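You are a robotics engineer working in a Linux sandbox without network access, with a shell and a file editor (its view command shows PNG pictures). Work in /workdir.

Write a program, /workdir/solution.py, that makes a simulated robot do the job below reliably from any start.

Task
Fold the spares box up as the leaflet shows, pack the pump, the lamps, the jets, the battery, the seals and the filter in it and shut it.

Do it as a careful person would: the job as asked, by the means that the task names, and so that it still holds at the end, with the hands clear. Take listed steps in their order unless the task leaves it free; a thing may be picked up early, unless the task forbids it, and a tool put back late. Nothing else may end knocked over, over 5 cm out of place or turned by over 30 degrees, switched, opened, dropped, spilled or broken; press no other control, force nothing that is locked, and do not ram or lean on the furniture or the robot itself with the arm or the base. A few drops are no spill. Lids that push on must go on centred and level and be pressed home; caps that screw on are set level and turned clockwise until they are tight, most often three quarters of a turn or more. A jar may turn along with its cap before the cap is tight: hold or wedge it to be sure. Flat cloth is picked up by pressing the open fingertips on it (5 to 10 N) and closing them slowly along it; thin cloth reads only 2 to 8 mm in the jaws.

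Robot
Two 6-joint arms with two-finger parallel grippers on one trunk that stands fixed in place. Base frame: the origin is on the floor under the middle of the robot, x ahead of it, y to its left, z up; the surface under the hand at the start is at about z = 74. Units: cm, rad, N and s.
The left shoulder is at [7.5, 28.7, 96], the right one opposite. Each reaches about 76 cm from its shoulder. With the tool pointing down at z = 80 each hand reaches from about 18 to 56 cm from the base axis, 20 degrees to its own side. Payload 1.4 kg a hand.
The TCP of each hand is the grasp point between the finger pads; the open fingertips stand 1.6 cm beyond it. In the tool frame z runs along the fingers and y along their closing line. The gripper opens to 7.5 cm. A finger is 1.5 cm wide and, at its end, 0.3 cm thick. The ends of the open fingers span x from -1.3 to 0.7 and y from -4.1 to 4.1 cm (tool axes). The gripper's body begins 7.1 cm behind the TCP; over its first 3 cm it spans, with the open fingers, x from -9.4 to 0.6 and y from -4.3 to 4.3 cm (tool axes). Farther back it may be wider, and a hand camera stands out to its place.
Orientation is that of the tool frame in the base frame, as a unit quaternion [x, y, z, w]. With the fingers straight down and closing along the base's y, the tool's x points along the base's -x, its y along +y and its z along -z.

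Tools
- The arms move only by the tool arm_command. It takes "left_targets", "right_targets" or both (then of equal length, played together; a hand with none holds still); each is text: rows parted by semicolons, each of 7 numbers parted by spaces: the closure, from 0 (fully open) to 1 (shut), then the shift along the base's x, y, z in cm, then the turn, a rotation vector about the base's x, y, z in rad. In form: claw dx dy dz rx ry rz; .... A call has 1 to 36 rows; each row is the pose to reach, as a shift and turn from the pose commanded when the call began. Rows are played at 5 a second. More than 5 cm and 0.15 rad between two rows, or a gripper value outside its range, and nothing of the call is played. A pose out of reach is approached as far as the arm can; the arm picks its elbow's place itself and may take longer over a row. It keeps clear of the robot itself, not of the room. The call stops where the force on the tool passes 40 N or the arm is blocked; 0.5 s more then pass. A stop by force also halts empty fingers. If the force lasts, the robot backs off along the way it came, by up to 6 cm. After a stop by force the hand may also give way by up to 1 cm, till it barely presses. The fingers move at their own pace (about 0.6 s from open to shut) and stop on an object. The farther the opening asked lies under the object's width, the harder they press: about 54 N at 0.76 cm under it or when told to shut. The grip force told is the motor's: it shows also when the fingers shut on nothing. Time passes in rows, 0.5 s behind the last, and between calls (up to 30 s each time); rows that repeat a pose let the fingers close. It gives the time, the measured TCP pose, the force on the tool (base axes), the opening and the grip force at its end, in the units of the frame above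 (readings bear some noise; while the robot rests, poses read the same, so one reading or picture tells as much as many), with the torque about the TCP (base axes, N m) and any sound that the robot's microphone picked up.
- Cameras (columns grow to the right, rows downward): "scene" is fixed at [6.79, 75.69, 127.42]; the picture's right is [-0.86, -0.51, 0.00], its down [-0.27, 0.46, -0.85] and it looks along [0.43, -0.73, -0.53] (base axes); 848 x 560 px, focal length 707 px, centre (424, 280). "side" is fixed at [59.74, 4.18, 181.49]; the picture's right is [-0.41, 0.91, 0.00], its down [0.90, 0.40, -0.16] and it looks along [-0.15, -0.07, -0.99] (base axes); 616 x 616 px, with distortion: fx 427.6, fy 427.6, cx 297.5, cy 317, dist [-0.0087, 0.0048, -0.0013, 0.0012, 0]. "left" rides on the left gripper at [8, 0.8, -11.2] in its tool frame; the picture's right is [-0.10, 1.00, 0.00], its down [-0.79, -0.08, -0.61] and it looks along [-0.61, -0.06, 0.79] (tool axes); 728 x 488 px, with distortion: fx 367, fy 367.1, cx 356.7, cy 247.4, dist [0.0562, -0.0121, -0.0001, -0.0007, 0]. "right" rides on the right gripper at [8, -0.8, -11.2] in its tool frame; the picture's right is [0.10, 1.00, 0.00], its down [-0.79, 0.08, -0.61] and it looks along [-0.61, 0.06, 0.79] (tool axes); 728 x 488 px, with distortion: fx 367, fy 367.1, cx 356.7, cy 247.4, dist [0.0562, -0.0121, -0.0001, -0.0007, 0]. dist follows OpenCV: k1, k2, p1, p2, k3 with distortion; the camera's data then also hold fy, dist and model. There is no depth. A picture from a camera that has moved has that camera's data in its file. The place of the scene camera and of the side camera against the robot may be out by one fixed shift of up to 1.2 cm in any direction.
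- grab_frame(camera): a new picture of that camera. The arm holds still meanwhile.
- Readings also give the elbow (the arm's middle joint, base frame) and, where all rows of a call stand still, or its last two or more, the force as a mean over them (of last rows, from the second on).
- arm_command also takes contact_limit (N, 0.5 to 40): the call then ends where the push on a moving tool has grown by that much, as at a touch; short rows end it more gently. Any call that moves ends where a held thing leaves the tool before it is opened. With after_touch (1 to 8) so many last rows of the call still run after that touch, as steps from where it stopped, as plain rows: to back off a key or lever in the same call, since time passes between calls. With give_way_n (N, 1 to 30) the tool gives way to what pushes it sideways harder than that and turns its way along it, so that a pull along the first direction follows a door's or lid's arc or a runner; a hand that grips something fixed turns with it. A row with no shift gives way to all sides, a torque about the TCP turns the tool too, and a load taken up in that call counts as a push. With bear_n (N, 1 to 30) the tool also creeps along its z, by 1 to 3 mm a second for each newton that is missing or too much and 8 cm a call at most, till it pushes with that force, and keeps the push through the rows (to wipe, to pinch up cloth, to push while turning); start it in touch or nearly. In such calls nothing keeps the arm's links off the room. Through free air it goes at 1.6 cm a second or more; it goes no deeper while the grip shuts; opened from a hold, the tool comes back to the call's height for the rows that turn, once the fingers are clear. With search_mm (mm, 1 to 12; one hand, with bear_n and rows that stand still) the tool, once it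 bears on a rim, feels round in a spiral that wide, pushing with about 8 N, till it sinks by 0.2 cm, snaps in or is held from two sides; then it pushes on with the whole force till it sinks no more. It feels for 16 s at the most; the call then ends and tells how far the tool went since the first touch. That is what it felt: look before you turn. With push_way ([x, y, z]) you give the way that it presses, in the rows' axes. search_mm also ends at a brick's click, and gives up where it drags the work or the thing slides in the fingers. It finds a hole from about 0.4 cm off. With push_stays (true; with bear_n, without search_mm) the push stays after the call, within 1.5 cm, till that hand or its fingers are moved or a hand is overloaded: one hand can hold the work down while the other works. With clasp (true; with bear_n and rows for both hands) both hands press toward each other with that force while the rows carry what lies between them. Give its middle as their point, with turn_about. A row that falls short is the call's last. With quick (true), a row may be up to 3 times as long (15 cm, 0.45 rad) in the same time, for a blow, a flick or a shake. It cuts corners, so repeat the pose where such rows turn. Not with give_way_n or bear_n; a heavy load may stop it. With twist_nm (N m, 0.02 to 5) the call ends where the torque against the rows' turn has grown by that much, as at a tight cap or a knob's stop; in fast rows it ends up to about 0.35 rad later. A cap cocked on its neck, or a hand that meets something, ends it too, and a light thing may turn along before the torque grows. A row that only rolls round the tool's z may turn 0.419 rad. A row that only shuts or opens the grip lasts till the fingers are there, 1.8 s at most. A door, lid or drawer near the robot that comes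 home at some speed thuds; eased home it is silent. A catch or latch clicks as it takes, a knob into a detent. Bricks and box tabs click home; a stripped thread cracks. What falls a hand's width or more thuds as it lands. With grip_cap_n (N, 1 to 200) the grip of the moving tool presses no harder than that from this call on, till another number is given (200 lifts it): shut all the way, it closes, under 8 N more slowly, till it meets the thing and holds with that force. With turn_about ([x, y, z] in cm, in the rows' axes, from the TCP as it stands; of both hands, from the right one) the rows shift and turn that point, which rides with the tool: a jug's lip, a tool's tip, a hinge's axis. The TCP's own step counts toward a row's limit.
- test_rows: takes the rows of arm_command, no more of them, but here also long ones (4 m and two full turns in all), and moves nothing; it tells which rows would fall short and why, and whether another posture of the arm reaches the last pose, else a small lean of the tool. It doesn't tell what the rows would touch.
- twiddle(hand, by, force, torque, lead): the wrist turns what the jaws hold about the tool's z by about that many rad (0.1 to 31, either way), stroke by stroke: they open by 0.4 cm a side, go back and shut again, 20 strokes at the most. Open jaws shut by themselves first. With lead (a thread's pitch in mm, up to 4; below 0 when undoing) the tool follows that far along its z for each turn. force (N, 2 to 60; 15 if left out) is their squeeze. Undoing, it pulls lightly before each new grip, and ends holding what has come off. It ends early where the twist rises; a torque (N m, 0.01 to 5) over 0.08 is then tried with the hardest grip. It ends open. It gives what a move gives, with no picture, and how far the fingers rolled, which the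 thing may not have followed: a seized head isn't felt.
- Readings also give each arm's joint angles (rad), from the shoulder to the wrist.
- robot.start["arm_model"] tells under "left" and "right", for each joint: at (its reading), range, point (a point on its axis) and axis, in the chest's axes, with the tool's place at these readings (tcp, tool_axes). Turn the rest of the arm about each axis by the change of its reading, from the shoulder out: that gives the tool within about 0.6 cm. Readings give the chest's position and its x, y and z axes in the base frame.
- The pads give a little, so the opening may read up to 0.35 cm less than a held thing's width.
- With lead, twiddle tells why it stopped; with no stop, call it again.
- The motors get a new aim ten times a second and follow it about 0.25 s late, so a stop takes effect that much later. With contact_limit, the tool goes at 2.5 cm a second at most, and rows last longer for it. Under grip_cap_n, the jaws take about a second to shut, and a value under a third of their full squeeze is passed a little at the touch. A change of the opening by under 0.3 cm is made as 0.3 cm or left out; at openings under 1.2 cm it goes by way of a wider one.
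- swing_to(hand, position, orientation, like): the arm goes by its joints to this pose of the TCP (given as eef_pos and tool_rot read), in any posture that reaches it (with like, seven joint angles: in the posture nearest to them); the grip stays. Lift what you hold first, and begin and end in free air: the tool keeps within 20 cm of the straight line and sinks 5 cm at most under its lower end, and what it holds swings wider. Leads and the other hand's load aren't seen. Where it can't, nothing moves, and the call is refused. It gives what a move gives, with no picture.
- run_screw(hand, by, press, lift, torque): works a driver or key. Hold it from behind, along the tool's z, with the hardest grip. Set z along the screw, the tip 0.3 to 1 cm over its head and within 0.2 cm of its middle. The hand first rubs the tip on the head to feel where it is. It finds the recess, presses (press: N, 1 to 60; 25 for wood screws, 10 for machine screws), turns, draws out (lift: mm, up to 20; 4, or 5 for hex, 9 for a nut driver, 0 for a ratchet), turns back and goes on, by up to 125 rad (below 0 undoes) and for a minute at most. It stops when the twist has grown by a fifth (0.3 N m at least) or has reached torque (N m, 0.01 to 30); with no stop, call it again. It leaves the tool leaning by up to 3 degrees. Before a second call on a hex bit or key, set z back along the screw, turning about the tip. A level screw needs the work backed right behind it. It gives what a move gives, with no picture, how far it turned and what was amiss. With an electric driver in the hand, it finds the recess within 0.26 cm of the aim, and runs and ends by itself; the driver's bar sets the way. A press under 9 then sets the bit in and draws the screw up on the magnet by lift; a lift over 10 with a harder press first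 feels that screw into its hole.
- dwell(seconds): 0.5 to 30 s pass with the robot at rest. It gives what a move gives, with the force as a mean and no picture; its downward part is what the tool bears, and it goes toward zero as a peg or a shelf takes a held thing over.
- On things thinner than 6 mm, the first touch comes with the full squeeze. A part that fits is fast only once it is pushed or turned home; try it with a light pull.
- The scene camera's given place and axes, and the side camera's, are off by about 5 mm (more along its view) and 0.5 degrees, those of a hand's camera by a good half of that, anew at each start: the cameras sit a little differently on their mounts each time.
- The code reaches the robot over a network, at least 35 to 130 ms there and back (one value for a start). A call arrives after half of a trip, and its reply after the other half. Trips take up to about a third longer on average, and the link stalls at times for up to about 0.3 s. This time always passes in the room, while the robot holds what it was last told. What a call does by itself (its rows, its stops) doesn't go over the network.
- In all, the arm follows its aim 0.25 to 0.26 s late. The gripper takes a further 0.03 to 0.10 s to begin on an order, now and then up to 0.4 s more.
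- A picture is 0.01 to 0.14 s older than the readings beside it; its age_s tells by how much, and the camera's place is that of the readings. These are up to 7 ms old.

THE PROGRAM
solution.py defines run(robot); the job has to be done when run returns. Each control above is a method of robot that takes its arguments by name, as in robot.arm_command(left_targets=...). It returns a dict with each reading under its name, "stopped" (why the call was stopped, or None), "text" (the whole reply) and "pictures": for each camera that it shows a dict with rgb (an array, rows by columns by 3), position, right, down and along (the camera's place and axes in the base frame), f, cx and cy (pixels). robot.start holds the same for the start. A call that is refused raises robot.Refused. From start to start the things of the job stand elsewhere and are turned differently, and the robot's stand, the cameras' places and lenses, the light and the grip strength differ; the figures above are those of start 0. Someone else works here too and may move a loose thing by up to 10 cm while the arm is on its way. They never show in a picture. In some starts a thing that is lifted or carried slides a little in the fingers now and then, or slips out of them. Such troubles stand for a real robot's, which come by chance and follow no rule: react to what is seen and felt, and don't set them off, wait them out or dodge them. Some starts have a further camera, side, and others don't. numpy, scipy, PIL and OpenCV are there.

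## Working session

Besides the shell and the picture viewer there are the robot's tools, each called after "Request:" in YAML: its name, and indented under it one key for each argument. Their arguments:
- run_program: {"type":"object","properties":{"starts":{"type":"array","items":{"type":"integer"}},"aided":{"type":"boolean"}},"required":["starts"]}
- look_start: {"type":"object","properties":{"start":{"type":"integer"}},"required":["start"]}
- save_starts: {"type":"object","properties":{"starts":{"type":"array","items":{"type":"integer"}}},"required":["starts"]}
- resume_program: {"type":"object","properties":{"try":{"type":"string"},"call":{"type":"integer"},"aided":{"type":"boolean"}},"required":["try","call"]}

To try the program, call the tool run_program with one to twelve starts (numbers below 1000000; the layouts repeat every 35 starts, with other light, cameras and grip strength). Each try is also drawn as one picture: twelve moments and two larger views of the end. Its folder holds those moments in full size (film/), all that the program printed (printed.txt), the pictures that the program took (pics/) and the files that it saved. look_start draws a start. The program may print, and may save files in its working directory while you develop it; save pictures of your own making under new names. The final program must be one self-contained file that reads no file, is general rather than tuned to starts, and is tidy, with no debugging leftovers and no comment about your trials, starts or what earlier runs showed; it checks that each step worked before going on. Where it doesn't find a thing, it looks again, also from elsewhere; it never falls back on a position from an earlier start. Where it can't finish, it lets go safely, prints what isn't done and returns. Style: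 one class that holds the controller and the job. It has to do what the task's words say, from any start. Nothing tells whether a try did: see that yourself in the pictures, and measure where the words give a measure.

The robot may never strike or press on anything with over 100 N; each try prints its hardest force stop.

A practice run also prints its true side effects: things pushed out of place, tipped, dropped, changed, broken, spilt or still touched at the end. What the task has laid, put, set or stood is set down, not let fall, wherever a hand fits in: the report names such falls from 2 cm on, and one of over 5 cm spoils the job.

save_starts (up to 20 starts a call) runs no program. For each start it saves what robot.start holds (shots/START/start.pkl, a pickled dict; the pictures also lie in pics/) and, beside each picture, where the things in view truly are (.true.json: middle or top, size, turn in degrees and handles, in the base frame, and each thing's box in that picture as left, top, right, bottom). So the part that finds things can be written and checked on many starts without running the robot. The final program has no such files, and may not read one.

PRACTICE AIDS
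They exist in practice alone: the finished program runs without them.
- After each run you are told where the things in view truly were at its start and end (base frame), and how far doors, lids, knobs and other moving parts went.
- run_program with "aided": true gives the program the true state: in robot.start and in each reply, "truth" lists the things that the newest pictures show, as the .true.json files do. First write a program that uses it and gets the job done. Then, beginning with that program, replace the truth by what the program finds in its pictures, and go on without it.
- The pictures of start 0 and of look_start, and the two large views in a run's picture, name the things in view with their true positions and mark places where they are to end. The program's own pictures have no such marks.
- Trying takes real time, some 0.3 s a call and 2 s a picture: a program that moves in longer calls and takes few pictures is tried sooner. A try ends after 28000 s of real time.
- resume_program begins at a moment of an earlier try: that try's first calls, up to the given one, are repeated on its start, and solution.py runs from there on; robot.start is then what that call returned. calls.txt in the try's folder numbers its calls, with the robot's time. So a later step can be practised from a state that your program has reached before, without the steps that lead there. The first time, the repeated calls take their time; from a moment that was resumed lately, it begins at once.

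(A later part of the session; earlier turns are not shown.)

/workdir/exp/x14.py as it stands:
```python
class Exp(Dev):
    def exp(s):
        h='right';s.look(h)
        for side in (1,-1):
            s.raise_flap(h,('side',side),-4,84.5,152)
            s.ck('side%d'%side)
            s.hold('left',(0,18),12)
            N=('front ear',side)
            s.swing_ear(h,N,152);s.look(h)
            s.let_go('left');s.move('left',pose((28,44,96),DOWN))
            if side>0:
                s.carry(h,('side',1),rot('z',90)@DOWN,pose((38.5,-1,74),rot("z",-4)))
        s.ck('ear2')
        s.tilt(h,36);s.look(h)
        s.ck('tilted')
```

```bash
cd /workdir && ls && wc -l src/* exp/x13.py exp/x14.py tools/*
```

```text
exp
old
pics
runs
shots
solution.py
src
start0
tmp
tools
  221 src/a_head.py
  226 src/b_arm.py
  268 src/c_see.py
  201 src/d_fold.py
   84 src/z_dev.py
   42 exp/x13.py
   15 exp/x14.py
   24 tools/build.py
   34 tools/calib1.py
   33 tools/cam.py
   60 tools/flatfit.py
   41 tools/kin.py
    3 tools/log.sh
   16 tools/montage.py
    7 tools/off.py
   14 tools/stiff.py
   22 tools/t1.py
 1311 total
```

```bash
cd /workdir && cat src/a_head.py src/b_arm.py
```

```text
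"""Fold the spares box as its leaflet shows, pack the six cartons in it and shut it.

Lengths are in cm, angles in degrees unless they are joint angles, poses are 4 x 4 matrices.
The box frame has its origin on the table under the middle of the box's floor, X across the
blank and Y toward the lid.
"""
import cv2
import numpy as np
from scipy.ndimage import gaussian_filter, map_coordinates
from scipy.optimize import least_squares
from scipy.spatial.transform import Rotation

HANDS = ("left", "right")
JOINTS = [0, 1, 3, 4, 5, 6]
STIFFNESS = np.array([8000, 8000, 8000, 1000, 1000, 1000.0])  # N cm / rad
TABLE = 74.0
CARD = 0.3
OPENING = 7.5
DOWN = np.diag([-1.0, 1.0, -1.0])
TIP = np.array([0.0, 0.0, 1.5])
SET = 0.63  # the share of a fold, beyond its first 8 degrees, that a crease keeps
SETTING = 3.5  # seconds for which a fold is held


def _symmetric(half):
    return half + [(-x, y) for x, y in reversed(half)]


def _blank():
    """name: (parent, a point of the crease, the crease's axis, the flat outline)"""
    panels = {
        "floor": (None, (0, 0), (1, 0), _symmetric([(10.15, -8.15), (10.15, 8.15)])),
        "front": ("floor", (0, -8.15), (-1, 0), _symmetric([(10.3, -13.47), (10.3, -8.15)])),
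        "top": ("front", (0, -13.47), (-1, 0), _symmetric([(9.9, -14.15), (9.9, -13.47)])),
        "inner": ("top", (0, -14.15), (-1, 0), _symmetric([(9.66, -19.15), (9.88, -14.15)])),
        "back": ("floor", (0, 8.15), (1, 0), _symmetric([(10.15, 8.15), (10.15, 13.46)])),
        "lid": ("back", (0, 13.46), (1, 0), _symmetric([(9.75, 13.46), (9.75, 28.76)])),
        "flap": ("lid", (0, 28.76), (1, 0), _symmetric([(9.24, 28.76), (8.1, 33.2)])),
    }
    ear = [(10.47, 7.83), (15.27, 7.83), (15.27, 11.85), (14.27, 13.72), (10.47, 13.72)]
    wing = [(9.75, 14.1), (10.6, 14.2), (11.5, 14.75), (12.45, 16.0), (13.45, 17.55),
            (14.2, 19.0), (14.2, 26.5), (9.75, 28.2)]
    side = [(10.15, -7.83), (15.45, -7.83), (15.45, 7.83), (10.15, 7.83)]
    for s in (1, -1):
        panels["side", s] = ("floor", (s * 10.15, 0), (0, -s), [(s * x, y) for x, y in side])
        panels["wing", s] = ("lid", (s * 9.75, 0), (0, -s), [(s * x, y) for x, y in wing])
        for name, e in (("front ear", -1), ("back ear", 1)):
            panels[name, s] = (("side", s), (0, e * 7.83), (e, 0), [(s * x, e * y) for x, y in ear])
    return panels


PANELS = _blank()
CREASES = [name for name in PANELS if name != "floor"]


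class Unfinished(Exception):
    """A step could not be done."""


def unit(v):
    return np.asarray(v, float) / np.linalg.norm(v)


def spin(vector):
    """The rotation matrix of a rotation vector in rad."""
    angle = np.linalg.norm(vector)
    if angle < 1e-12:
        return np.eye(3)
    x, y, z = np.asarray(vector) / angle
    k = np.array([[0, -z, y], [z, 0, -x], [-y, x, 0]])
    return np.eye(3) + np.sin(angle) * k + (1 - np.cos(angle)) * k @ k


def rot(axis, degrees):
    return spin(np.eye(3)["xyz".index(axis)] * np.radians(degrees))


def turn_of(matrix):
    return Rotation.from_matrix(matrix[:3, :3]).as_rotvec()


def pose(position=(0, 0, 0), rotation=np.eye(3), point=(0, 0, 0)):
    """The pose with this rotation that puts its own point at position."""
    result = np.eye(4)
    result[:3, :3] = rotation
    result[:3, 3] = np.asarray(position, float) - rotation @ np.asarray(point, float)
    return result


def about(centre, step):
    """A shift step[:3] and a turn step[3:] about centre."""
    return pose(centre + np.asarray(step[:3]), spin(step[3:]), centre)


def apply(frame, points):
    return np.asarray(points, float) @ frame[:3, :3].T + frame[:3, 3]


def inverse(frame):
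    return pose((0, 0, 0), frame[:3, :3].T, frame[:3, 3])


def gap(a, b):
    """The shift and turn that lead from pose b to pose a."""
    return np.r_[a[:3, 3] - b[:3, 3], turn_of(a[:3, :3] @ b[:3, :3].T)]


def blend(a, b, share):
    step = gap(b, a) * share
    return pose(a[:3, 3] + step[:3], spin(step[3:]) @ a[:3, :3])


def wrap(degrees, period=360.0):
    return (degrees + period / 2) % period - period / 2


def heading(frame):
    return np.degrees(np.arctan2(frame[1, 0], frame[0, 0]))


def cuboid(xs, ys, zs):
    return np.array([(x, y, z) for x in xs for y in ys for z in zs], float)


def gripper_parts(width):
    """Convex lumps of the gripper in the tool frame."""
    parts = [cuboid((-9.5, 0.7), (-4.4, 4.4), (-7.9, -5.6)), cuboid((-7.3, -1.5), (-2.9, 2.9), (-20, -7.9))]
    for s in (1, -1):
        def slab(x, thick, z):
            return cuboid((x, 0.65), (s * width / 2, s * (width / 2 + thick)), (z,))
        parts.append(np.vstack([slab(-0.8, 0.3, 1.6), slab(-3.4, 0.85, -1.0)]))
        parts.append(np.vstack([slab(-3.4, 0.85, -1.0), slab(-6.3, 1.8, -3.5)]))
        parts.append(np.vstack([slab(-6.3, 1.8, -3.5), slab(-9.6, 2.5, -4.8), slab(-9.6, 2.5, -6.0)]))
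    return parts + [cuboid((-2, 9.5), (-1.6, 1.6), (-12.7, -9.7))]


def filled(part):
    """Points on and in a convex lump."""
    return np.unique(np.vstack([part[:, None] + share * (part - part[:, None]) for share in (0.25, 0.5)]).reshape(-1, 3), axis=0)


BODY = np.vstack([filled(part) for part in gripper_parts(OPENING)])
HOUSING = np.vstack([gripper_parts(OPENING)[k] for k in (0, 1, -1)])


def panel_frames(box, folds):
    """Where each panel's flat outline is carried by the creases."""
    frames = {}
    for name, (parent, point, axis, _) in PANELS.items():
        if parent is None:
            frames[name] = box
        else:
            turn = np.radians(folds[name]) * np.array([*axis, 0.0])
            frames[name] = frames[parent] @ about(np.array([*point, CARD / 2]), np.r_[0, 0, 0, turn])
    return frames


def within(outline, points, margin=0.0):
    """Which points lie in a convex outline that is grown by margin."""
    corners = np.asarray(outline, float)
    along = np.roll(corners, -1, 0) - corners
    normals = np.c_[along[:, 1], -along[:, 0]] / np.linalg.norm(along, axis=1)[:, None]
    normals *= np.sign(((corners - corners.mean(0)) * normals).sum(1))[:, None]
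    return (points[..., :2] @ normals.T - (corners * normals).sum(1) < margin).all(-1)


def project(view, points):
    x, y, z = np.moveaxis(apply(inverse(view["pose"]), points), -1, 0)
    z = np.maximum(z, 0.05)
    x, y = x / z, y / z
    k1, k2, p1, p2, k3 = view["dist"]
    r2 = np.minimum(x * x + y * y, 3.0)
    gain = 1 + r2 * (k1 + r2 * (k2 + r2 * k3))
    x, y = (x * gain + 2 * p1 * x * y + p2 * (r2 + 2 * x * x),
            y * gain + 2 * p2 * x * y + p1 * (r2 + 2 * y * y))
    return np.stack([view["fx"] * x + view["cx"], view["fy"] * y + view["cy"]], -1)


def sample(image, pixels, outside=0.0):
    return map_coordinates(image, [pixels[..., 1], pixels[..., 0]], order=1, cval=outside)


def peak(scores, offsets):
    """The place and height of each row's maximum, between the samples."""
    rows = np.arange(len(scores))
    best = np.clip(scores.argmax(1), 1, scores.shape[1] - 2)
    a, b, c = scores[rows, best - 1], scores[rows, best], scores[rows, best + 1]
    share = np.clip(0.5 * (a - c) / np.minimum(a - 2 * b + c, -1e-6), -1, 1)
    return offsets[best] + share * (offsets[1] - offsets[0]), b


def _edge_samples():
    """Points along the panels' borders: panel, place, outward normal, the crease that lies there."""
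    rows = []
    for index, (name, (_, _, _, outline)) in enumerate(PANELS.items()):
        corners = np.array(outline, float)
        for a, b in zip(corners, np.roll(corners, -1, 0)):
            length = np.linalg.norm(b - a)
            if length < 1.0:
                continue
            normal = unit([b[1] - a[1], a[0] - b[0]])
            normal *= np.sign(normal @ (a - corners.mean(0)))
            crease = -1
            for k, other in enumerate(CREASES):
                parent, point, axis, _ = PANELS[other]
                off = [abs((c[0] - point[0]) * axis[1] - (c[1] - point[1]) * axis[0]) for c in (a, b)]
                if name in (other, parent) and max(off) < 0.05:
                    crease = k
            for share in np.linspace(0.35 / length, 1 - 0.35 / length, max(2, int(length / 0.6))):
                place = a + share * (b - a)
                tab = name == "inner" and normal[1] < -0.9
                if tab and min(abs(abs(place[0]) - 3.95), abs(abs(place[0]) - 7.25)) < 0.4:
                    continue
                place[1] -= 0.28 * (tab and 4 < abs(place[0]) < 7.2)
                rows.append([index, *place, *normal, crease])
    for x in np.r_[np.arange(4.2, 7.1, 0.4), -np.arange(4.2, 7.1, 0.4)]:
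        rows += [[0, x, -7.68, 0, 1, -2], [0, x, -7.22, 0, -1, -2]]
    return np.array(rows)


EDGES = _edge_samples()


class SparesBoxJob:
    """The controller of both arms, their cameras, and the job."""

    def __init__(self, robot):
        self.robot = robot
        self.reading = start = robot.start
        chest = pose(start["chest position"], Rotation.from_matrix(np.array(start["chest axes"]).T).as_matrix())
        self.chain, self.mount, self.command = {}, {}, {}
        for hand in HANDS:
            model = start["arm_model"][hand]
            axes = np.array(model["axis"])[JOINTS] @ chest[:3, :3].T
            self.chain[hand] = {
                "at": np.array(model["at"])[JOINTS],
                "range": np.array(model["range"])[JOINTS],
                "points": apply(chest, np.array(model["point"])[JOINTS]),
                "axes": axes / np.linalg.norm(axes, axis=1)[:, None],
                "tool": chest @ pose(model["tcp"], Rotation.from_matrix(np.array(model["tool_axes"]).T).as_matrix()),
            }
            self.command[hand] = self.chain[hand]["tool"]
            self.mount[hand] = inverse(self.command[hand]) @ self.camera_pose(start["pictures"][hand])
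        self.closure = {hand: 1 - start[hand + "_width"] / OPENING for hand in HANDS}
        self.push = {hand: np.zeros(6) for hand in HANDS}
        self.fixed = [name for name in ("scene", "side") if name in start["pictures"]]
        self.arm_error = {hand: np.zeros(9) for hand in HANDS}
        self.lens_error = {name: np.eye(4) for name in (*HANDS, *self.fixed)}
        self.drift = {hand: np.eye(4) for hand in HANDS}
        self.box = np.eye(4)
        self.folds = dict.fromkeys(CREASES, 0.0)
        self.mirror = 1
        self.fore, self.aft = "right", "left"

    # ---------------------------------------------------------------- kinematics

    def forward(self, hand, joints):
        """The tool's pose, and a point and the axis of each joint."""
        chain, frame, points, axes = self.chain[hand], np.eye(4), [], []
        for point, axis, angle in zip(chain["points"], chain["axes"], joints - chain["at"]):
            points.append(apply(frame, point))
            axes.append(frame[:3, :3] @ axis)
            frame = frame @ pose(point, spin(axis * angle), point)
        return frame @ chain["tool"], np.array(points), np.array(axes)

    def solve(self, hand, target, joints):
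        """Joint angles for a pose, and by how much they miss it."""
        weights = np.array([1, 1, 1, 20, 20, 20.0])
        for _ in range(60):
            tool, points, axes = self.forward(hand, joints)
            miss = gap(target, tool) * weights
            if np.linalg.norm(miss) < 2e-3:
                break
            slope = np.vstack([np.cross(axes, tool[:3, 3] - points).T, axes.T]) * weights[:, None]
            step = np.linalg.solve(slope.T @ slope + 0.5 * np.eye(6), slope.T @ miss)
            before = joints
            joints = np.clip(joints + step / max(1.0, abs(step).max() / 0.3), *self.chain[hand]["range"].T)
            if abs(joints - before).max() < 1e-5:
                break
        return joints, np.linalg.norm(miss)

    def joint_error(self, hand, joints, error=None):
        """How far the links stand from the motors' readings: a fixed offset and a sag under their weight."""
        error = self.arm_error[hand] if error is None else error
        tool, points, axes = self.forward(hand, joints)
        masses = np.array([points[2], points[3], apply(tool, (-4, 0, -12))])
        result = error[:6].copy()
        for k in (1, 2, 3):
            result[k] += error[5 + k] * np.cross(masses[k - 1:] - points[k], (0, 0, -0.01)).sum(0) @ axes[k]
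        return result

    def joints(self, hand):
        return np.array(self.reading[hand + "_joint angles"])[JOINTS]

    def real(self, hand, joints=None):
        """Where the tool truly is at these readings."""
        joints = self.joints(hand) if joints is None else joints
        return self.drift[hand] @ self.forward(hand, joints + self.joint_error(hand, joints))[0]

    def aim(self, hand):
        """Where the tool would truly be if it kept to its command."""
        joints = commanded = self.solve(hand, self.command[hand], self.joints(hand))[0]
        for _ in range(4):
            joints = commanded - self.lean(hand, joints, self.push[hand])
        return self.real(hand, joints)

    def lean(self, hand, joints, force):
        """How far the joints give way under a force that the fingertips exert."""
        tool, points, axes = self.forward(hand, joints)
        return ((np.cross(apply(tool, TIP) - points, force[:3]) + force[3:]) * axes).sum(1) / STIFFNESS

    def motor_angles(self, hand, target, seed, spare=0.0):
        """Readings at which the tool is truly at target, or None where the joints have less than spare left."""
        links, miss = self.solve(hand, inverse(self.drift[hand]) @ target, seed)
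        joints = links - self.joint_error(hand, links - self.arm_error[hand][:6])
        low, high = self.chain[hand]["range"].T
        if miss > 0.05 or joints[2] < 0.36 + 3 * spare or (joints < low + spare).any() or (joints > high - spare).any():
            return None
        return joints

    def posture(self, hand, target, spare=0.0):
        return self.motor_angles(hand, target, np.array([0.3 if hand == "right" else -0.3, 0.7, 1.4, 0.8, 1.57, 0.0]), spare)

    def reaches(self, hand, target):
        body = apply(target, BODY)
        if ((body[:, 0] < 17.8) & (body[:, 2] > 81) & (body[:, 2] < 94)).any():
            return False
        return apply(target, HOUSING)[:, 2].min() > TABLE + 0.6 and self.posture(hand, target, 0.045) is not None

    def bearing(self, hand, point):
        """The direction in which an arm reaches out to a point."""
        x, y = (np.asarray(point) - self.chain[hand]["points"][0])[:2]
        return np.degrees(np.arctan2(y, x))

    def above(self, hand, target, rise):
        """The pose so much higher, leaning outward or drawn in as far as the arm's reach asks."""
        tip = apply(target, TIP) + (0, 0, rise)
        outward = rot("z", self.bearing(hand, tip))[:, 0]
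        for lean in (0, 4, 8, 12, 17, 23, 30, 40, -8, -16):
            for back in (0, 0.2 * rise):
                result = pose(tip - back * outward, spin(np.radians(lean) * np.cross(outward, (0, 0, 1))) @ target[:3, :3], TIP)
                if self.reaches(hand, result):
                    return result
        raise Unfinished(f"the {hand} hand can't get above {np.round(target[:3, 3])}")

    # ---------------------------------------------------------------- motion

    def rows(self, hand, path, step):
        """Commands and closures along a path of true poses.

        A number in the path sets the closure. A pose may be paired with a force that the fingertips
        are to exert there: the soft joints are then aimed that much beyond it."""
        here, closure, push = self.aim(hand), self.closure[hand], self.push[hand]
        joints = self.solve(hand, self.command[hand], self.joints(hand))[0]
        joints = joints - self.lean(hand, joints, push)
        rows = []
        for entry in path:
            if np.isscalar(entry):
                closure = entry
                continue
            target, force = (entry[0], np.r_[entry[1], 0, 0, 0][:6]) if isinstance(entry, tuple) else (entry, np.zeros(6))
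            change = np.linalg.norm((force - push) / (1, 1, 1, 24, 24, 24))
            way = self.way(hand, here, joints, target, step, change)
            for k, joints in enumerate(way, 1):
                exerted = push + k / len(way) * (force - push)
                rows.append((self.forward(hand, joints + self.lean(hand, joints, exerted))[0], closure, exerted))
            here, push = target, force
        if not rows or np.isscalar(path[-1]):
            rows += [(rows[-1][0] if rows else self.command[hand], closure, push)] * 2
        return rows

    def way(self, hand, here, joints, target, step, change):
        """Joint angles row by row: along the straight line where the arm can follow it, else by the joints."""
        def shares(shift, turn):
            count = int(np.ceil(max(1, (shift + 0.25 * change) / step, turn / min(0.125, 0.06 * step) + change / 4)))
            return np.arange(1, count + 1) / count

        straight = [joints]
        for share in shares(*np.linalg.norm(gap(target, here).reshape(2, 3), axis=1)):
            if straight[-1] is not None:
                straight.append(self.motor_angles(hand, blend(here, target, share), straight[-1]))
        if straight[-1] is not None:
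            return straight[1:]
        goal = self.posture(hand, target)
        if goal is None:
            raise Unfinished(f"the {hand} hand can't reach {np.round(target[:3, 3])}")
        poses = [self.forward(hand, joints + share * (goal - joints))[0] for share in np.linspace(0, 1, 11)]
        pace = 10 * np.max([np.linalg.norm(gap(a, b).reshape(2, 3), axis=1) for a, b in zip(poses, poses[1:])], 0)
        return [joints + share * (goal - joints) for share in shares(*pace)]

    def play(self, rows, **options):
        """Play rows of one hand or both; tells whether they were stopped."""
        length = max(map(len, rows.values()))
        rows = {hand: part + part[-1:] * (length - len(part)) for hand, part in rows.items()}
        for first in range(0, length, 36):
            texts = {}
            for hand, part in rows.items():
                texts[hand + "_targets"] = ";".join(
                    " ".join(f"{value:.4f}" for value in (np.clip(closure, 0, 1), *gap(target, self.command[hand])))
                    for target, closure, _ in part[first:first + 36])
            self.reading = self.robot.arm_command(**texts, **options)
            for hand, part in rows.items():
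                line = [self.command[hand]] + [row[0] for row in part[first:first + 36]]
                self.command[hand], self.closure[hand], self.push[hand] = part[first:first + 36][-1]
                if hand + " hand out of reach" in self.reading["text"]:
                    self.command[hand], self.push[hand] = self.forward(hand, self.joints(hand))[0], np.zeros(6)
                elif self.reading["stopped"]:
                    tool, self.push[hand] = self.forward(hand, self.joints(hand))[0], np.zeros(6)
                    places = [blend(a, b, share) for a, b in zip(line, line[1:]) for share in np.linspace(0, 1, 11)]
                    places += [tool] * ("the measured one" in self.reading["stopped"])
                    self.command[hand] = min(places, key=lambda place: np.linalg.norm(gap(place, tool) * (1, 1, 1, 5, 5, 5)))
            if self.reading["stopped"]:
                return True
        return False

    def take_stock(self, hand):
        """In free air the tool keeps to its command, unless a stop has changed that unnoticed."""
        tool = self.forward(hand, self.joints(hand))[0]
        if np.linalg.norm(gap(self.command[hand], tool) * (1, 1, 1, 15, 15, 15)) > 0.8:
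            self.command[hand] = tool

    def move(self, hand, *path, step=3.5, **options):
        return self.play({hand: self.rows(hand, path, step)}, **options)

    def move_both(self, paths, step=3.5, **options):
        return self.play({hand: self.rows(hand, path, step) for hand, path in paths.items()}, **options)

    def travel(self, hand, target, closure, *then, height=12.0):
        """Go to target over the top of everything on the table."""
        here = self.aim(hand)
        rises = [TABLE + height - apply(place, TIP)[2] for place in (here, target)]
        near = np.linalg.norm(gap(here, target) * (1, 1, 0, 6, 6, 6)) < 7
        path = [] if near else [self.above(hand, place, rise) for place, rise in zip((here, target), rises) if rise > 1]
        if rises[0] > 1 and not near:
            return self.move(hand, path[0], closure, *path[1:], target, *then)
        return self.move(hand, closure, *path, target, *then)

    def shifted(self, target, shift):
        return pose(shift) @ target

    def settle(self, hand, target, tolerance=0.15, axes=(1, 1, 1)):
        """Make up for the joints' friction until the fingertips are at target."""
        for _ in range(3):
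            miss = (apply(target, TIP) - apply(self.real(hand), TIP)) * axes
            if np.linalg.norm(miss) < tolerance or np.linalg.norm(miss) > 1.5:
                break
            self.move(hand, self.shifted(self.aim(hand), miss))
```

```bash
cd /workdir && cat src/d_fold.py src/z_dev.py exp/x13.py exp/x14.py
```

```text
    # ---------------------------------------------------------------- folding

    def hinge(self, name, along):
        """A crease's frame: x leads out over the flat panel, y along the crease, z off the parent."""
        parent, point, axis, _ = PANELS[name]
        axis, up = np.array([*axis, 0.0]), np.array([0, 0, 1.0])
        origin = np.array([*point, CARD / 2]) + along * abs(axis)
        return panel_frames(self.box, self.folds)[parent] @ pose(origin, np.c_[np.cross(up, axis), -axis, up])

    def hold(self, hand, spot, force):
        """Pin the blank to the table with the shut fingers."""
        point = apply(self.box, (*spot, CARD))
        target = pose(point, rot("z", self.bearing(hand, point)) @ rot("y", -25) @ DOWN, TIP + (0.6, 0, 0.1))
        self.travel(hand, self.shifted(target, (0, 0, 1.5)), 0.97)
        self.move(hand, self.shifted(target, (0, 0, -0.4)), (target, (0, 0, -force)), step=1.2)

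    def let_go(self, hand):
        self.move(hand, self.aim(hand), self.above(hand, self.aim(hand), 12))

    def choose_grip(self, hand, stance, first, last, lean_cost):
        """The grip across a crease with which the hand gets farthest from first toward last, and how far."""
        best = (-np.inf, None, None)
        for lean in (0, 12, 24, 35, 43):
            for flip in (1, -1):
                grip = rot("z", 90 * flip) @ rot("y", -lean) @ DOWN
                if last - lean_cost * lean > best[0] and self.reaches(hand, stance(grip, first)):
                    for angle in np.arange(last, max(first, best[0] + lean_cost * lean), -2):
                        if all(self.reaches(hand, stance(grip, a)) for a in (angle, (first + angle) / 2)):
                            best = (angle - lean_cost * lean, grip, angle)
                            break
        if best[1] is None:
            raise Unfinished(f"the {hand} hand can't reach the crease")
        return best[1:]

    def straddle(self, hinge, edge, grip, roll=0.0, width=OPENING, press=0.0, lift=0.0):
        """The pose and push of a hand whose inner fingertip stands on the parent, the outer finger beyond the edge."""
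        inward = np.array([0, -np.sign(grip[0, 1]) * width / 2, 0])
        foot = (edge[0] + 0.5 - OPENING, 0, CARD / 2)
        target = hinge @ pose(foot, rot("y", -roll) @ grip, TIP + inward)
        arm, down = target[:3, :3] @ inward, -hinge[:3, 2]
        return target, np.r_[(press - lift) * down, np.cross(arm, (press + lift) * down)]

    def pry(self, hand, hinge, edge):
        """Raise a low flap: one fingertip holds its parent down, the other drags its edge up as the hand rolls."""
        def at(*stance):
            return self.straddle(hinge, edge, grip, *stance)

        grip, roll = self.choose_grip(hand, lambda grip, a: self.straddle(hinge, edge, grip, a)[0], -2.3, 42, 0.6)
        say('pry', roll, np.degrees(np.arccos(-grip[2,2])))
        start = at(-2.3)[0]
        self.travel(hand, self.shifted(start, (0, 0, 2 + edge[2])), 0)
        self.move(hand, self.shifted(start, (0, 0, -0.6)), at(-2.3, OPENING, 19, -4), step=1.2)
        self.move(hand, 0.6, at(-2.3, 7.0, 19, -4), step=1, grip_cap_n=14 if edge[2] < 0.8 else 11)
        self.move(hand, at(18, self.reading[hand + "_width"], 24, 2), step=3)
        self.tell(hand, 'r18')
        if self.reading[hand + "_grip_force"] > 3:
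            self.move(hand, at(roll, self.reading[hand + "_width"], 22, 1), step=3, grip_cap_n=9)
            self.rest(2.5)
            self.tell(hand, 'rolled')
        self.move(hand, 0, at(12, OPENING, 10), at(0)[0], self.above(hand, start, 7))

    def rest(self, seconds):
        self.reading = self.robot.dwell(seconds=seconds)

    def gripping(self, hinge, grip, angle, reach):
        """The pose of a hand that pinches a flap from its free edge, the fingertips so far from the crease."""
        return hinge @ pose((0, 0, 0), rot("y", 90 - angle)) @ pose((0, 0, reach), grip, TIP)

    def bend(self, hand, hinge, angle, top, reach=2.5):
        """Pinch a raised flap, swing it over to top, and hold it there while the crease sets."""
        grip, top = self.choose_grip(hand, lambda grip, a: self.gripping(hinge, grip, a, reach), 90, top, 0.05)
        say('bend', top, np.degrees(np.arccos(-grip[2,2])))
        upright = self.gripping(hinge, grip, 90, reach)
        astride = self.shifted(upright, hinge[:3, 0] * 3.3 * np.cos(np.radians(angle)))
        arc = [self.gripping(hinge, grip, a, reach) for a in np.linspace(90, top, 5)]
        self.travel(hand, self.above(hand, astride, 4.5), 0.2, astride)
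        self.move(hand, 1, upright, 1, grip_cap_n=200)
        if 0.08 < self.reading[hand + "_width"] < 0.6:
            self.move(hand, *[(target, (0, 0, -3)) for target in arc[1:]])
            self.rest(SETTING)
            self.tell(hand, 'top'); say('   roll short', np.degrees(gap(arc[-1], self.real(hand))[3:] @ hinge[:3, :3]))
        self.move(hand, *arc[-2::-1], 0.3, upright, upright, self.above(hand, upright, 5.5))

    def raise_flap(self, hand, name, along, wanted, top):
        """Work a flap until it stands at the wanted angle by itself."""
        for _ in range(12):
            self.look(hand)
            angle, hinge = self.folds[name], self.hinge(name, along)
            if angle >= wanted:
                return
            if angle < 40:
                self.pry(hand, hinge, self.edge(name, hinge, along))
            else:
                self.bend(hand, hinge, angle, top)
        raise Unfinished(f"the {name} doesn't stay up")

    def tilt(self, hand, top):
        """Pitch the box by a side, so that the table bends the flat front wall up."""
        crease = self.hinge("front", 0)
        swings = [crease @ pose((0, 0, 0), rot("y", a)) @ inverse(crease) for a in np.linspace(0, top, 5)]
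        grips = [self.gripping(self.hinge(("side", side), -4), rot("z", 90 * flip) @ rot("y", -lean) @ DOWN, 90, 2.3)
                 for lean in (0, 12) for side in (-1, 1) for flip in (1, -1)]
        upright = next(grip for grip in grips if all(self.reaches(hand, swing @ grip) for swing in swings))
        arc = [swing @ upright for swing in swings]
        self.travel(hand, self.above(hand, upright, 4.5), 0.3, upright)
        self.move(hand, 1, grip_cap_n=200)
        self.move(hand, *[(target, (0, 0, -2)) for target in arc[1:]], step=2)
        self.rest(SETTING)
        self.move(hand, *arc[-2::-1], step=2)
        self.move(hand, 0.3, upright, upright, self.above(hand, upright, 5.5))

    def ear_grip(self, name, flip, angle):
        """The pose of a hand that pinches an ear from above."""
        end, side = (-1 if name[0] == "front ear" else 1), name[1]
        swing = pose((side * 10.15, end * 7.83, 0), rot("z", end * side * angle))
        return self.box @ swing @ pose((0, end * (4.5 if flip * end < 0 else 3.8), 3.2), rot("z", 90 * flip) @ DOWN, TIP)

    def swing_ear(self, hand, name, top):
        """Pinch an ear and swing it toward top, as far as the wrist goes."""
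        angle, plans = self.folds[name], []
        for flip in (1, -1):
            for first in angle + np.array([0, 15, 30]):
                angles = [a for a in np.linspace(first, top, 13)]
                fine = np.cumprod([self.reaches(hand, self.ear_grip(name, flip, a)) for a in angles])
                if fine[1]:
                    plans.append((angles[fine.sum() - 1] - 0.1 * first, flip, angles[:fine.sum()]))
        _, flip, angles = max(plans)
        say('ear plan', flip, angles[0], angles[-1])
        arc = [self.ear_grip(name, flip, a) for a in angles]
        side = panel_frames(self.box, self.folds)[name]
        astride = self.shifted(arc[0], (apply(side, (name[1] * 14.2, (-1 if name[0] == "front ear" else 1) * 11.8, 0.15)) - apply(arc[0], TIP)) * (1, 1, 0))
        self.travel(hand, self.above(hand, astride, 4), 0.3, astride)
        self.move(hand, 1, arc[0], 1, grip_cap_n=200)
        self.tell(hand, 'pinch')
        self.move(hand, *arc[1:])
        self.rest(SETTING)
        self.tell(hand, 'top')
        back = [self.ear_grip(name, flip, a) for a in np.linspace(angles[-1], max(angles[0], SET * (angles[-1] - 8)), 5)]
        self.move(hand, *back[1:], 0.5, back[-1], back[-1], self.above(hand, back[-1], 5))

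    def carry(self, hand, name, grip, goal):
        """Slide the box to goal by a wall that stands."""
        upright = self.gripping(self.hinge(name, -4), grip, 90, 2.3)
        self.travel(hand, self.above(hand, upright, 4.5), 0.3, upright)
        self.move(hand, 1, grip_cap_n=200)
        there = goal @ inverse(self.box) @ upright
        self.move(hand, there, step=2)
        self.move(hand, 0.3, there, there, self.above(hand, there, 5.5))
        self.box = goal

    def edge(self, name, hinge, along):
        """Where the middle of a flap's free edge is in a crease's frame."""
        _, point, axis, outline = PANELS[name]
        outward = np.array([-axis[1], axis[0]])
        length = ((np.array(outline) - point) @ outward).max()
        place = (*(point + length * outward + along * np.abs(axis)), CARD / 2)
        return apply(inverse(hinge) @ panel_frames(self.box, self.folds)[name], place)

    def rolling(self, grip, front, bend, width, tilt, force, reach=3.7, slant=0.0):
        """The pose and push of a hand whose inner fingertip bears on the inner wall's outer face."""
        folds = {**self.folds, "front": front, "top": bend, "inner": bend}
        frame, hinge = panel_frames(self.box, folds)["inner"], self.hinge("front", 0)
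        inward = np.array([0, -np.sign(grip[0, 1]) * (width / 2 + 0.15), 0])
        turn = hinge[:3, :3] @ rot("y", tilt) @ grip
        push = force * spin(np.radians(slant) * hinge[:3, 1]) @ frame[:3, 2]
        return (pose(apply(frame, (0, -14.15 - reach, -0.15)), turn, TIP + inward), np.r_[push, np.cross(turn @ inward, push)])

    def roll_front(self, hand):
        hinge = self.hinge("front", 0)
        grip = rot("z", 90) @ DOWN
        grip = grip if self.reaches(hand, hinge @ pose((9, 0, 3), grip, TIP)) else rot("z", -90) @ DOWN
        front, bend = self.folds["front"], (self.folds["top"] + self.folds["inner"]) / 2
        edge = self.edge("inner", hinge, 0)
        total = front + 2 * bend
        tilt = np.interp(total, (30, 90), (40, 22))
        under = hinge @ pose((edge[0] + 0.3, 0, max(0.5, edge[2] - 1.8)), rot("y", tilt) @ grip, TIP)
        outside = self.shifted(under, 1.5 * hinge[:3, 0])
        self.travel(hand, self.above(hand, outside, 3), 0.98, outside, under)
        self.tell(hand, 'under!')
        path = []
        for share in np.linspace(0, 1, 7)[1:]:
            f, b = front + share * (75 - front), bend + share * max(0, 25 - bend)
            total = f + 2 * b
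            path.append(self.rolling(grip, f, b, 0.1, np.interp(total, (30, 90), (40, 22)), 3.5, slant=-np.interp(total, (20, 70), (35, 0))))
        for e in path:
            self.move(hand, e, step=1.5); self.tell(hand, 'up!')
        path = []
        for share in np.linspace(0, 1, 5)[1:]:
            path += [1 - 6.5 * share / OPENING, self.rolling(grip, 75 + 15 * share, b + 5 * share, 6.5 * share, 22, 4)]
        self.move(hand, *path, step=1.5); self.tell(hand, 'open!')
        for bend in (40, 48, 56):
            self.move(hand, self.rolling(grip, 90, bend, 6.5, 22, 6), step=1.5); self.tell(hand, 'down!')
        self.ck('down')
        for bend, tilt in ((57, 20), (63, 17), (70, 12), (77, 8), (84, 3), (90, 0)):
            target = self.rolling(grip, 90, bend, 0, tilt, 0)[0]
            width = max(0.9, (8.3 + apply(inverse(self.box) @ target, TIP)[1] - 0.15) / np.cos(np.radians(tilt)))
            target, push = self.rolling(grip, 90, bend, width, tilt, 6)
            self.move(hand, 1 - width / OPENING, (target, (0, 0, min(-2, push[2]))), step=1.5, grip_cap_n=30); self.tell(hand, 'close!')
        self.move(hand, 0.95, (target, (0, 0, -6)), 0.95); self.tell(hand, 'shut!')
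        self.move(hand, 0.6, target, target, self.above(hand, target, 8))

# ======================================================================= development only
import pickle, base64, zlib, time, traceback
np.set_printoptions(precision=2, suppress=True, linewidth=200)
_dbg = open("dbg.txt", "w")
def say(*a):
    print(*[round(float(x), 2) if isinstance(x, (float, np.floating)) else x for x in a], file=_dbg, flush=True)

SHORT = {"right side": "S+", "left side": "S-", "right front ear": "F+", "left front ear": "F-", "right back ear": "B+",
         "left back ear": "B-", "front wall": "fr", "wall top": "top", "inner wall": "in", "back wall": "bk", "lid": "lid",
         "lid flap": "flap", "right lid wing": "W+", "left lid wing": "W-"}

KEYS = {"right side": ("side", 1), "left side": ("side", -1), "right front ear": ("front ear", 1), "left front ear": ("front ear", -1),
        "right back ear": ("back ear", 1), "left back ear": ("back ear", -1), "front wall": "front", "wall top": "top", "inner wall": "inner",
        "back wall": "back", "lid": "lid", "lid flap": "flap", "right lid wing": ("wing", 1), "left lid wing": ("wing", -1)}

class Spy:
    def __init__(s, robot, n=0):
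        s._r, s.n, s.start, s.Refused = robot, n, robot.start, robot.Refused
        s.truth = {t["name"]: t for t in robot.start.get("truth", [])}
        s.fresh = set(s.truth)
    def __getattr__(s, name):
        f = getattr(s._r, name)
        def call(**kw):
            s.n += 1
            try:
                r = f(**kw)
            except s.Refused as e:
                say("REFUSED", name, e); raise
            s.truth.update({t["name"]: t for t in r.get("truth", [])})
            s.fresh = {t["name"] for t in r.get("truth", [])}
            for l in r["text"].split("\n"):
                if any(w in l for w in ("sound", "click", "hear", "thud", "short")): say("   !", s.n, l[:200])
            if r.get("stopped") and "contact_limit" not in kw: say("   ! stopped", s.n, r["stopped"][:150])
            return r
        return call

class Dev(SparesBoxJob):
    def __init__(s, robot, state=None):
        if state is None:
            super().__init__(Spy(robot))
        else:
            d = pickle.loads(zlib.decompress(base64.b64decode(state)))
            s.robot = Spy(robot, d.pop("_n")); s.push = {hand: np.zeros(6) for hand in HANDS}; s.__dict__.update(d)
        s.shots = []; s.stiff = []
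        if "bias" not in s.__dict__: s.bias = s.box @ inverse(pose((34.9, 1.3, TABLE), rot("z", -9))) if state else np.eye(4)
    def ck(s, name):
        d = {k: v for k, v in s.__dict__.items() if k not in ("robot", "shots", "sightings", "stiff")}
        d["reading"] = {k: v for k, v in s.reading.items() if k not in ("pictures", "truth")}
        d["_n"] = s.robot.n
        pickle.dump(d, open(f"ck_{name}.pkl", "wb"))
        say("== checkpoint", name, "call", s.robot.n, "t", s.reading["t"])
    def angles(s):
        return " ".join(f"{SHORT[k[11:]]}{'' if k in s.robot.fresh else '?'}={t['now']:.0f}" for k, t in s.robot.truth.items() if "now" in t and abs(t["now"]) > 0.5)
    def tell(s, hand, tag="", point=TIP):
        if tag in ("top", "rolled") or tag.endswith("!"): s.pic(hand)
        back = inverse(s.box); at = apply(back @ s.real(hand), point); b = s.robot.truth.get("spares box")
        say(f"{s.robot.n} t={s.reading['t']}", tag, hand[0], "at", at, "lag", apply(back @ s.aim(hand), point) - at,
            "F", back[:3, :3] @ s.reading[hand + "_contact_force"], "w", s.reading[hand + "_width"], "g", s.reading[hand + "_grip_force"], "|", s.angles(), "|",
            (b["centre"], b["yaw"], b["tilt"]) if b else "", "STOP" if s.reading.get("stopped") else "")
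    def play(s, rows, **o):
        r = super().play(rows, **o)
        for h in HANDS:
            q = s.joints(h)
            s.stiff.append((h, s.solve(h, s.command[h], q)[0], q, s.reading[h + "_contact_force"], s.reading[h + "_moment"], s.forward(h, q), r))
        return r
    def pic(s, camera):
        return s.robot.grab_frame(camera=camera)
    def true_box(s):
        b = s.robot.truth["spares box"]
        return pose((*b["centre"][:2], TABLE), rot("z", b["yaw"]))
    def true_folds(s):
        return {KEYS[k[11:]]: t["now"] for k, t in s.robot.truth.items() if "now" in t}
    def sync(s, *cameras):
        for c in cameras:
            r = s.pic(c)
            s.shots.append({"camera": c, "picture": {**r["pictures"][c], "rgb": np.asarray(r["pictures"][c]["rgb"], np.uint8)}, "state": s.state(), "truth": dict(s.robot.truth), "fresh": set(s.robot.fresh)})
        s.box = s.bias @ s.true_box(); s.folds.update(s.true_folds())
    def look(s, hand):
        s.take_stock(hand); s.sync(hand); s.tell(hand, 'look')
    def state(s):
        d = {k: v for k, v in s.__dict__.items() if k not in ("robot", "shots", "sightings", "stiff")}
        d["reading"] = {k: v for k, v in s.reading.items() if k not in ("pictures", "truth")}
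        return pickle.loads(pickle.dumps(d))
class Exp(Dev):
    def roll_front(self, hand):
        hinge = self.hinge("front", 0)
        grip = rot("z", 90) @ DOWN
        grip = grip if self.reaches(hand, hinge @ pose((9, 0, 3), grip, TIP)) else rot("z", -90) @ DOWN
        front, bend = self.folds["front"], (self.folds["top"] + self.folds["inner"]) / 2
        edge = self.edge("inner", hinge, 0)
        total = front + 2 * bend
        tilt = np.interp(total, (30, 90), (40, 22))
        under = hinge @ pose((edge[0] - 0.3, 0, max(0.5, edge[2] - 2.0)), rot("y", tilt) @ grip, TIP)
        outside = self.shifted(under, 2 * hinge[:3, 0])
        self.travel(hand, self.above(hand, outside, 3), 0.98, outside, height=14)
        self.hold('left',(-3,5),18);self.tell('left','held')
        self.move(hand, 0.98, under, grip_cap_n=200)
        self.tell(hand, 'under!')
        self.ck('under')
        path = []
        for share in np.linspace(0, 1, 7)[1:]:
            f, b = front + share * (75 - front), bend + share * max(0, 25 - bend)
            total = f + 2 * b
            path.append(self.rolling(grip, f, b, 0.1, np.interp(total, (30, 90), (40, 22)), 2.5, slant=-np.interp(total, (20, 70), (35, 0))))
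        for e in path:
            self.move(hand, e, step=1.5); self.tell(hand, 'up!')
        path = []
        for share in np.linspace(0, 1, 5)[1:]:
            path += [1 - 6.5 * share / OPENING, self.rolling(grip, 75 + 15 * share, b + 5 * share, 6.5 * share, 22, 3)]
        self.move(hand, *path, step=1.5); self.tell(hand, 'open!')
        for bend in (40, 48, 56):
            self.move(hand, self.rolling(grip, 90, bend, 6.5, 22, 4), step=1.5); self.tell(hand, 'down!')
        self.ck('down')
        for bend, tilt in ((57, 20), (63, 17), (70, 12), (77, 8), (84, 3), (90, 0)):
            target = self.rolling(grip, 90, bend, 0, tilt, 0)[0]
            width = max(0.9, (8.3 + apply(inverse(self.box) @ target, TIP)[1] - 0.15) / np.cos(np.radians(tilt)))
            target, push = self.rolling(grip, 90, bend, width, tilt, 5)
            self.move(hand, 1 - width / OPENING, (target, (0, 0, min(-2, push[2]))), step=1.5, grip_cap_n=30); self.tell(hand, 'close!')
        self.move(hand, 0.95, (target, (0, 0, -6)), 0.95); self.tell(hand, 'shut!')
        self.move(hand, 0.6, target, target, self.above(hand, target, 8))
    def exp(s):
        h='right'
        s.move('left',pose((30,30,92),DOWN))
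        s.roll_front(h);s.sync(h);s.tell(h,'free')
        s.let_go('left');s.sync('scene');s.ck('front')
class Exp(Dev):
    def exp(s):
        h='right';s.look(h)
        for side in (1,-1):
            s.raise_flap(h,('side',side),-4,84.5,152)
            s.ck('side%d'%side)
            s.hold('left',(0,18),12)
            N=('front ear',side)
            s.swing_ear(h,N,152);s.look(h)
            s.let_go('left');s.move('left',pose((28,44,96),DOWN))
            if side>0:
                s.carry(h,('side',1),rot('z',90)@DOWN,pose((38.5,-1,74),rot("z",-4)))
        s.ck('ear2')
        s.tilt(h,36);s.look(h)
        s.ck('tilted')
```

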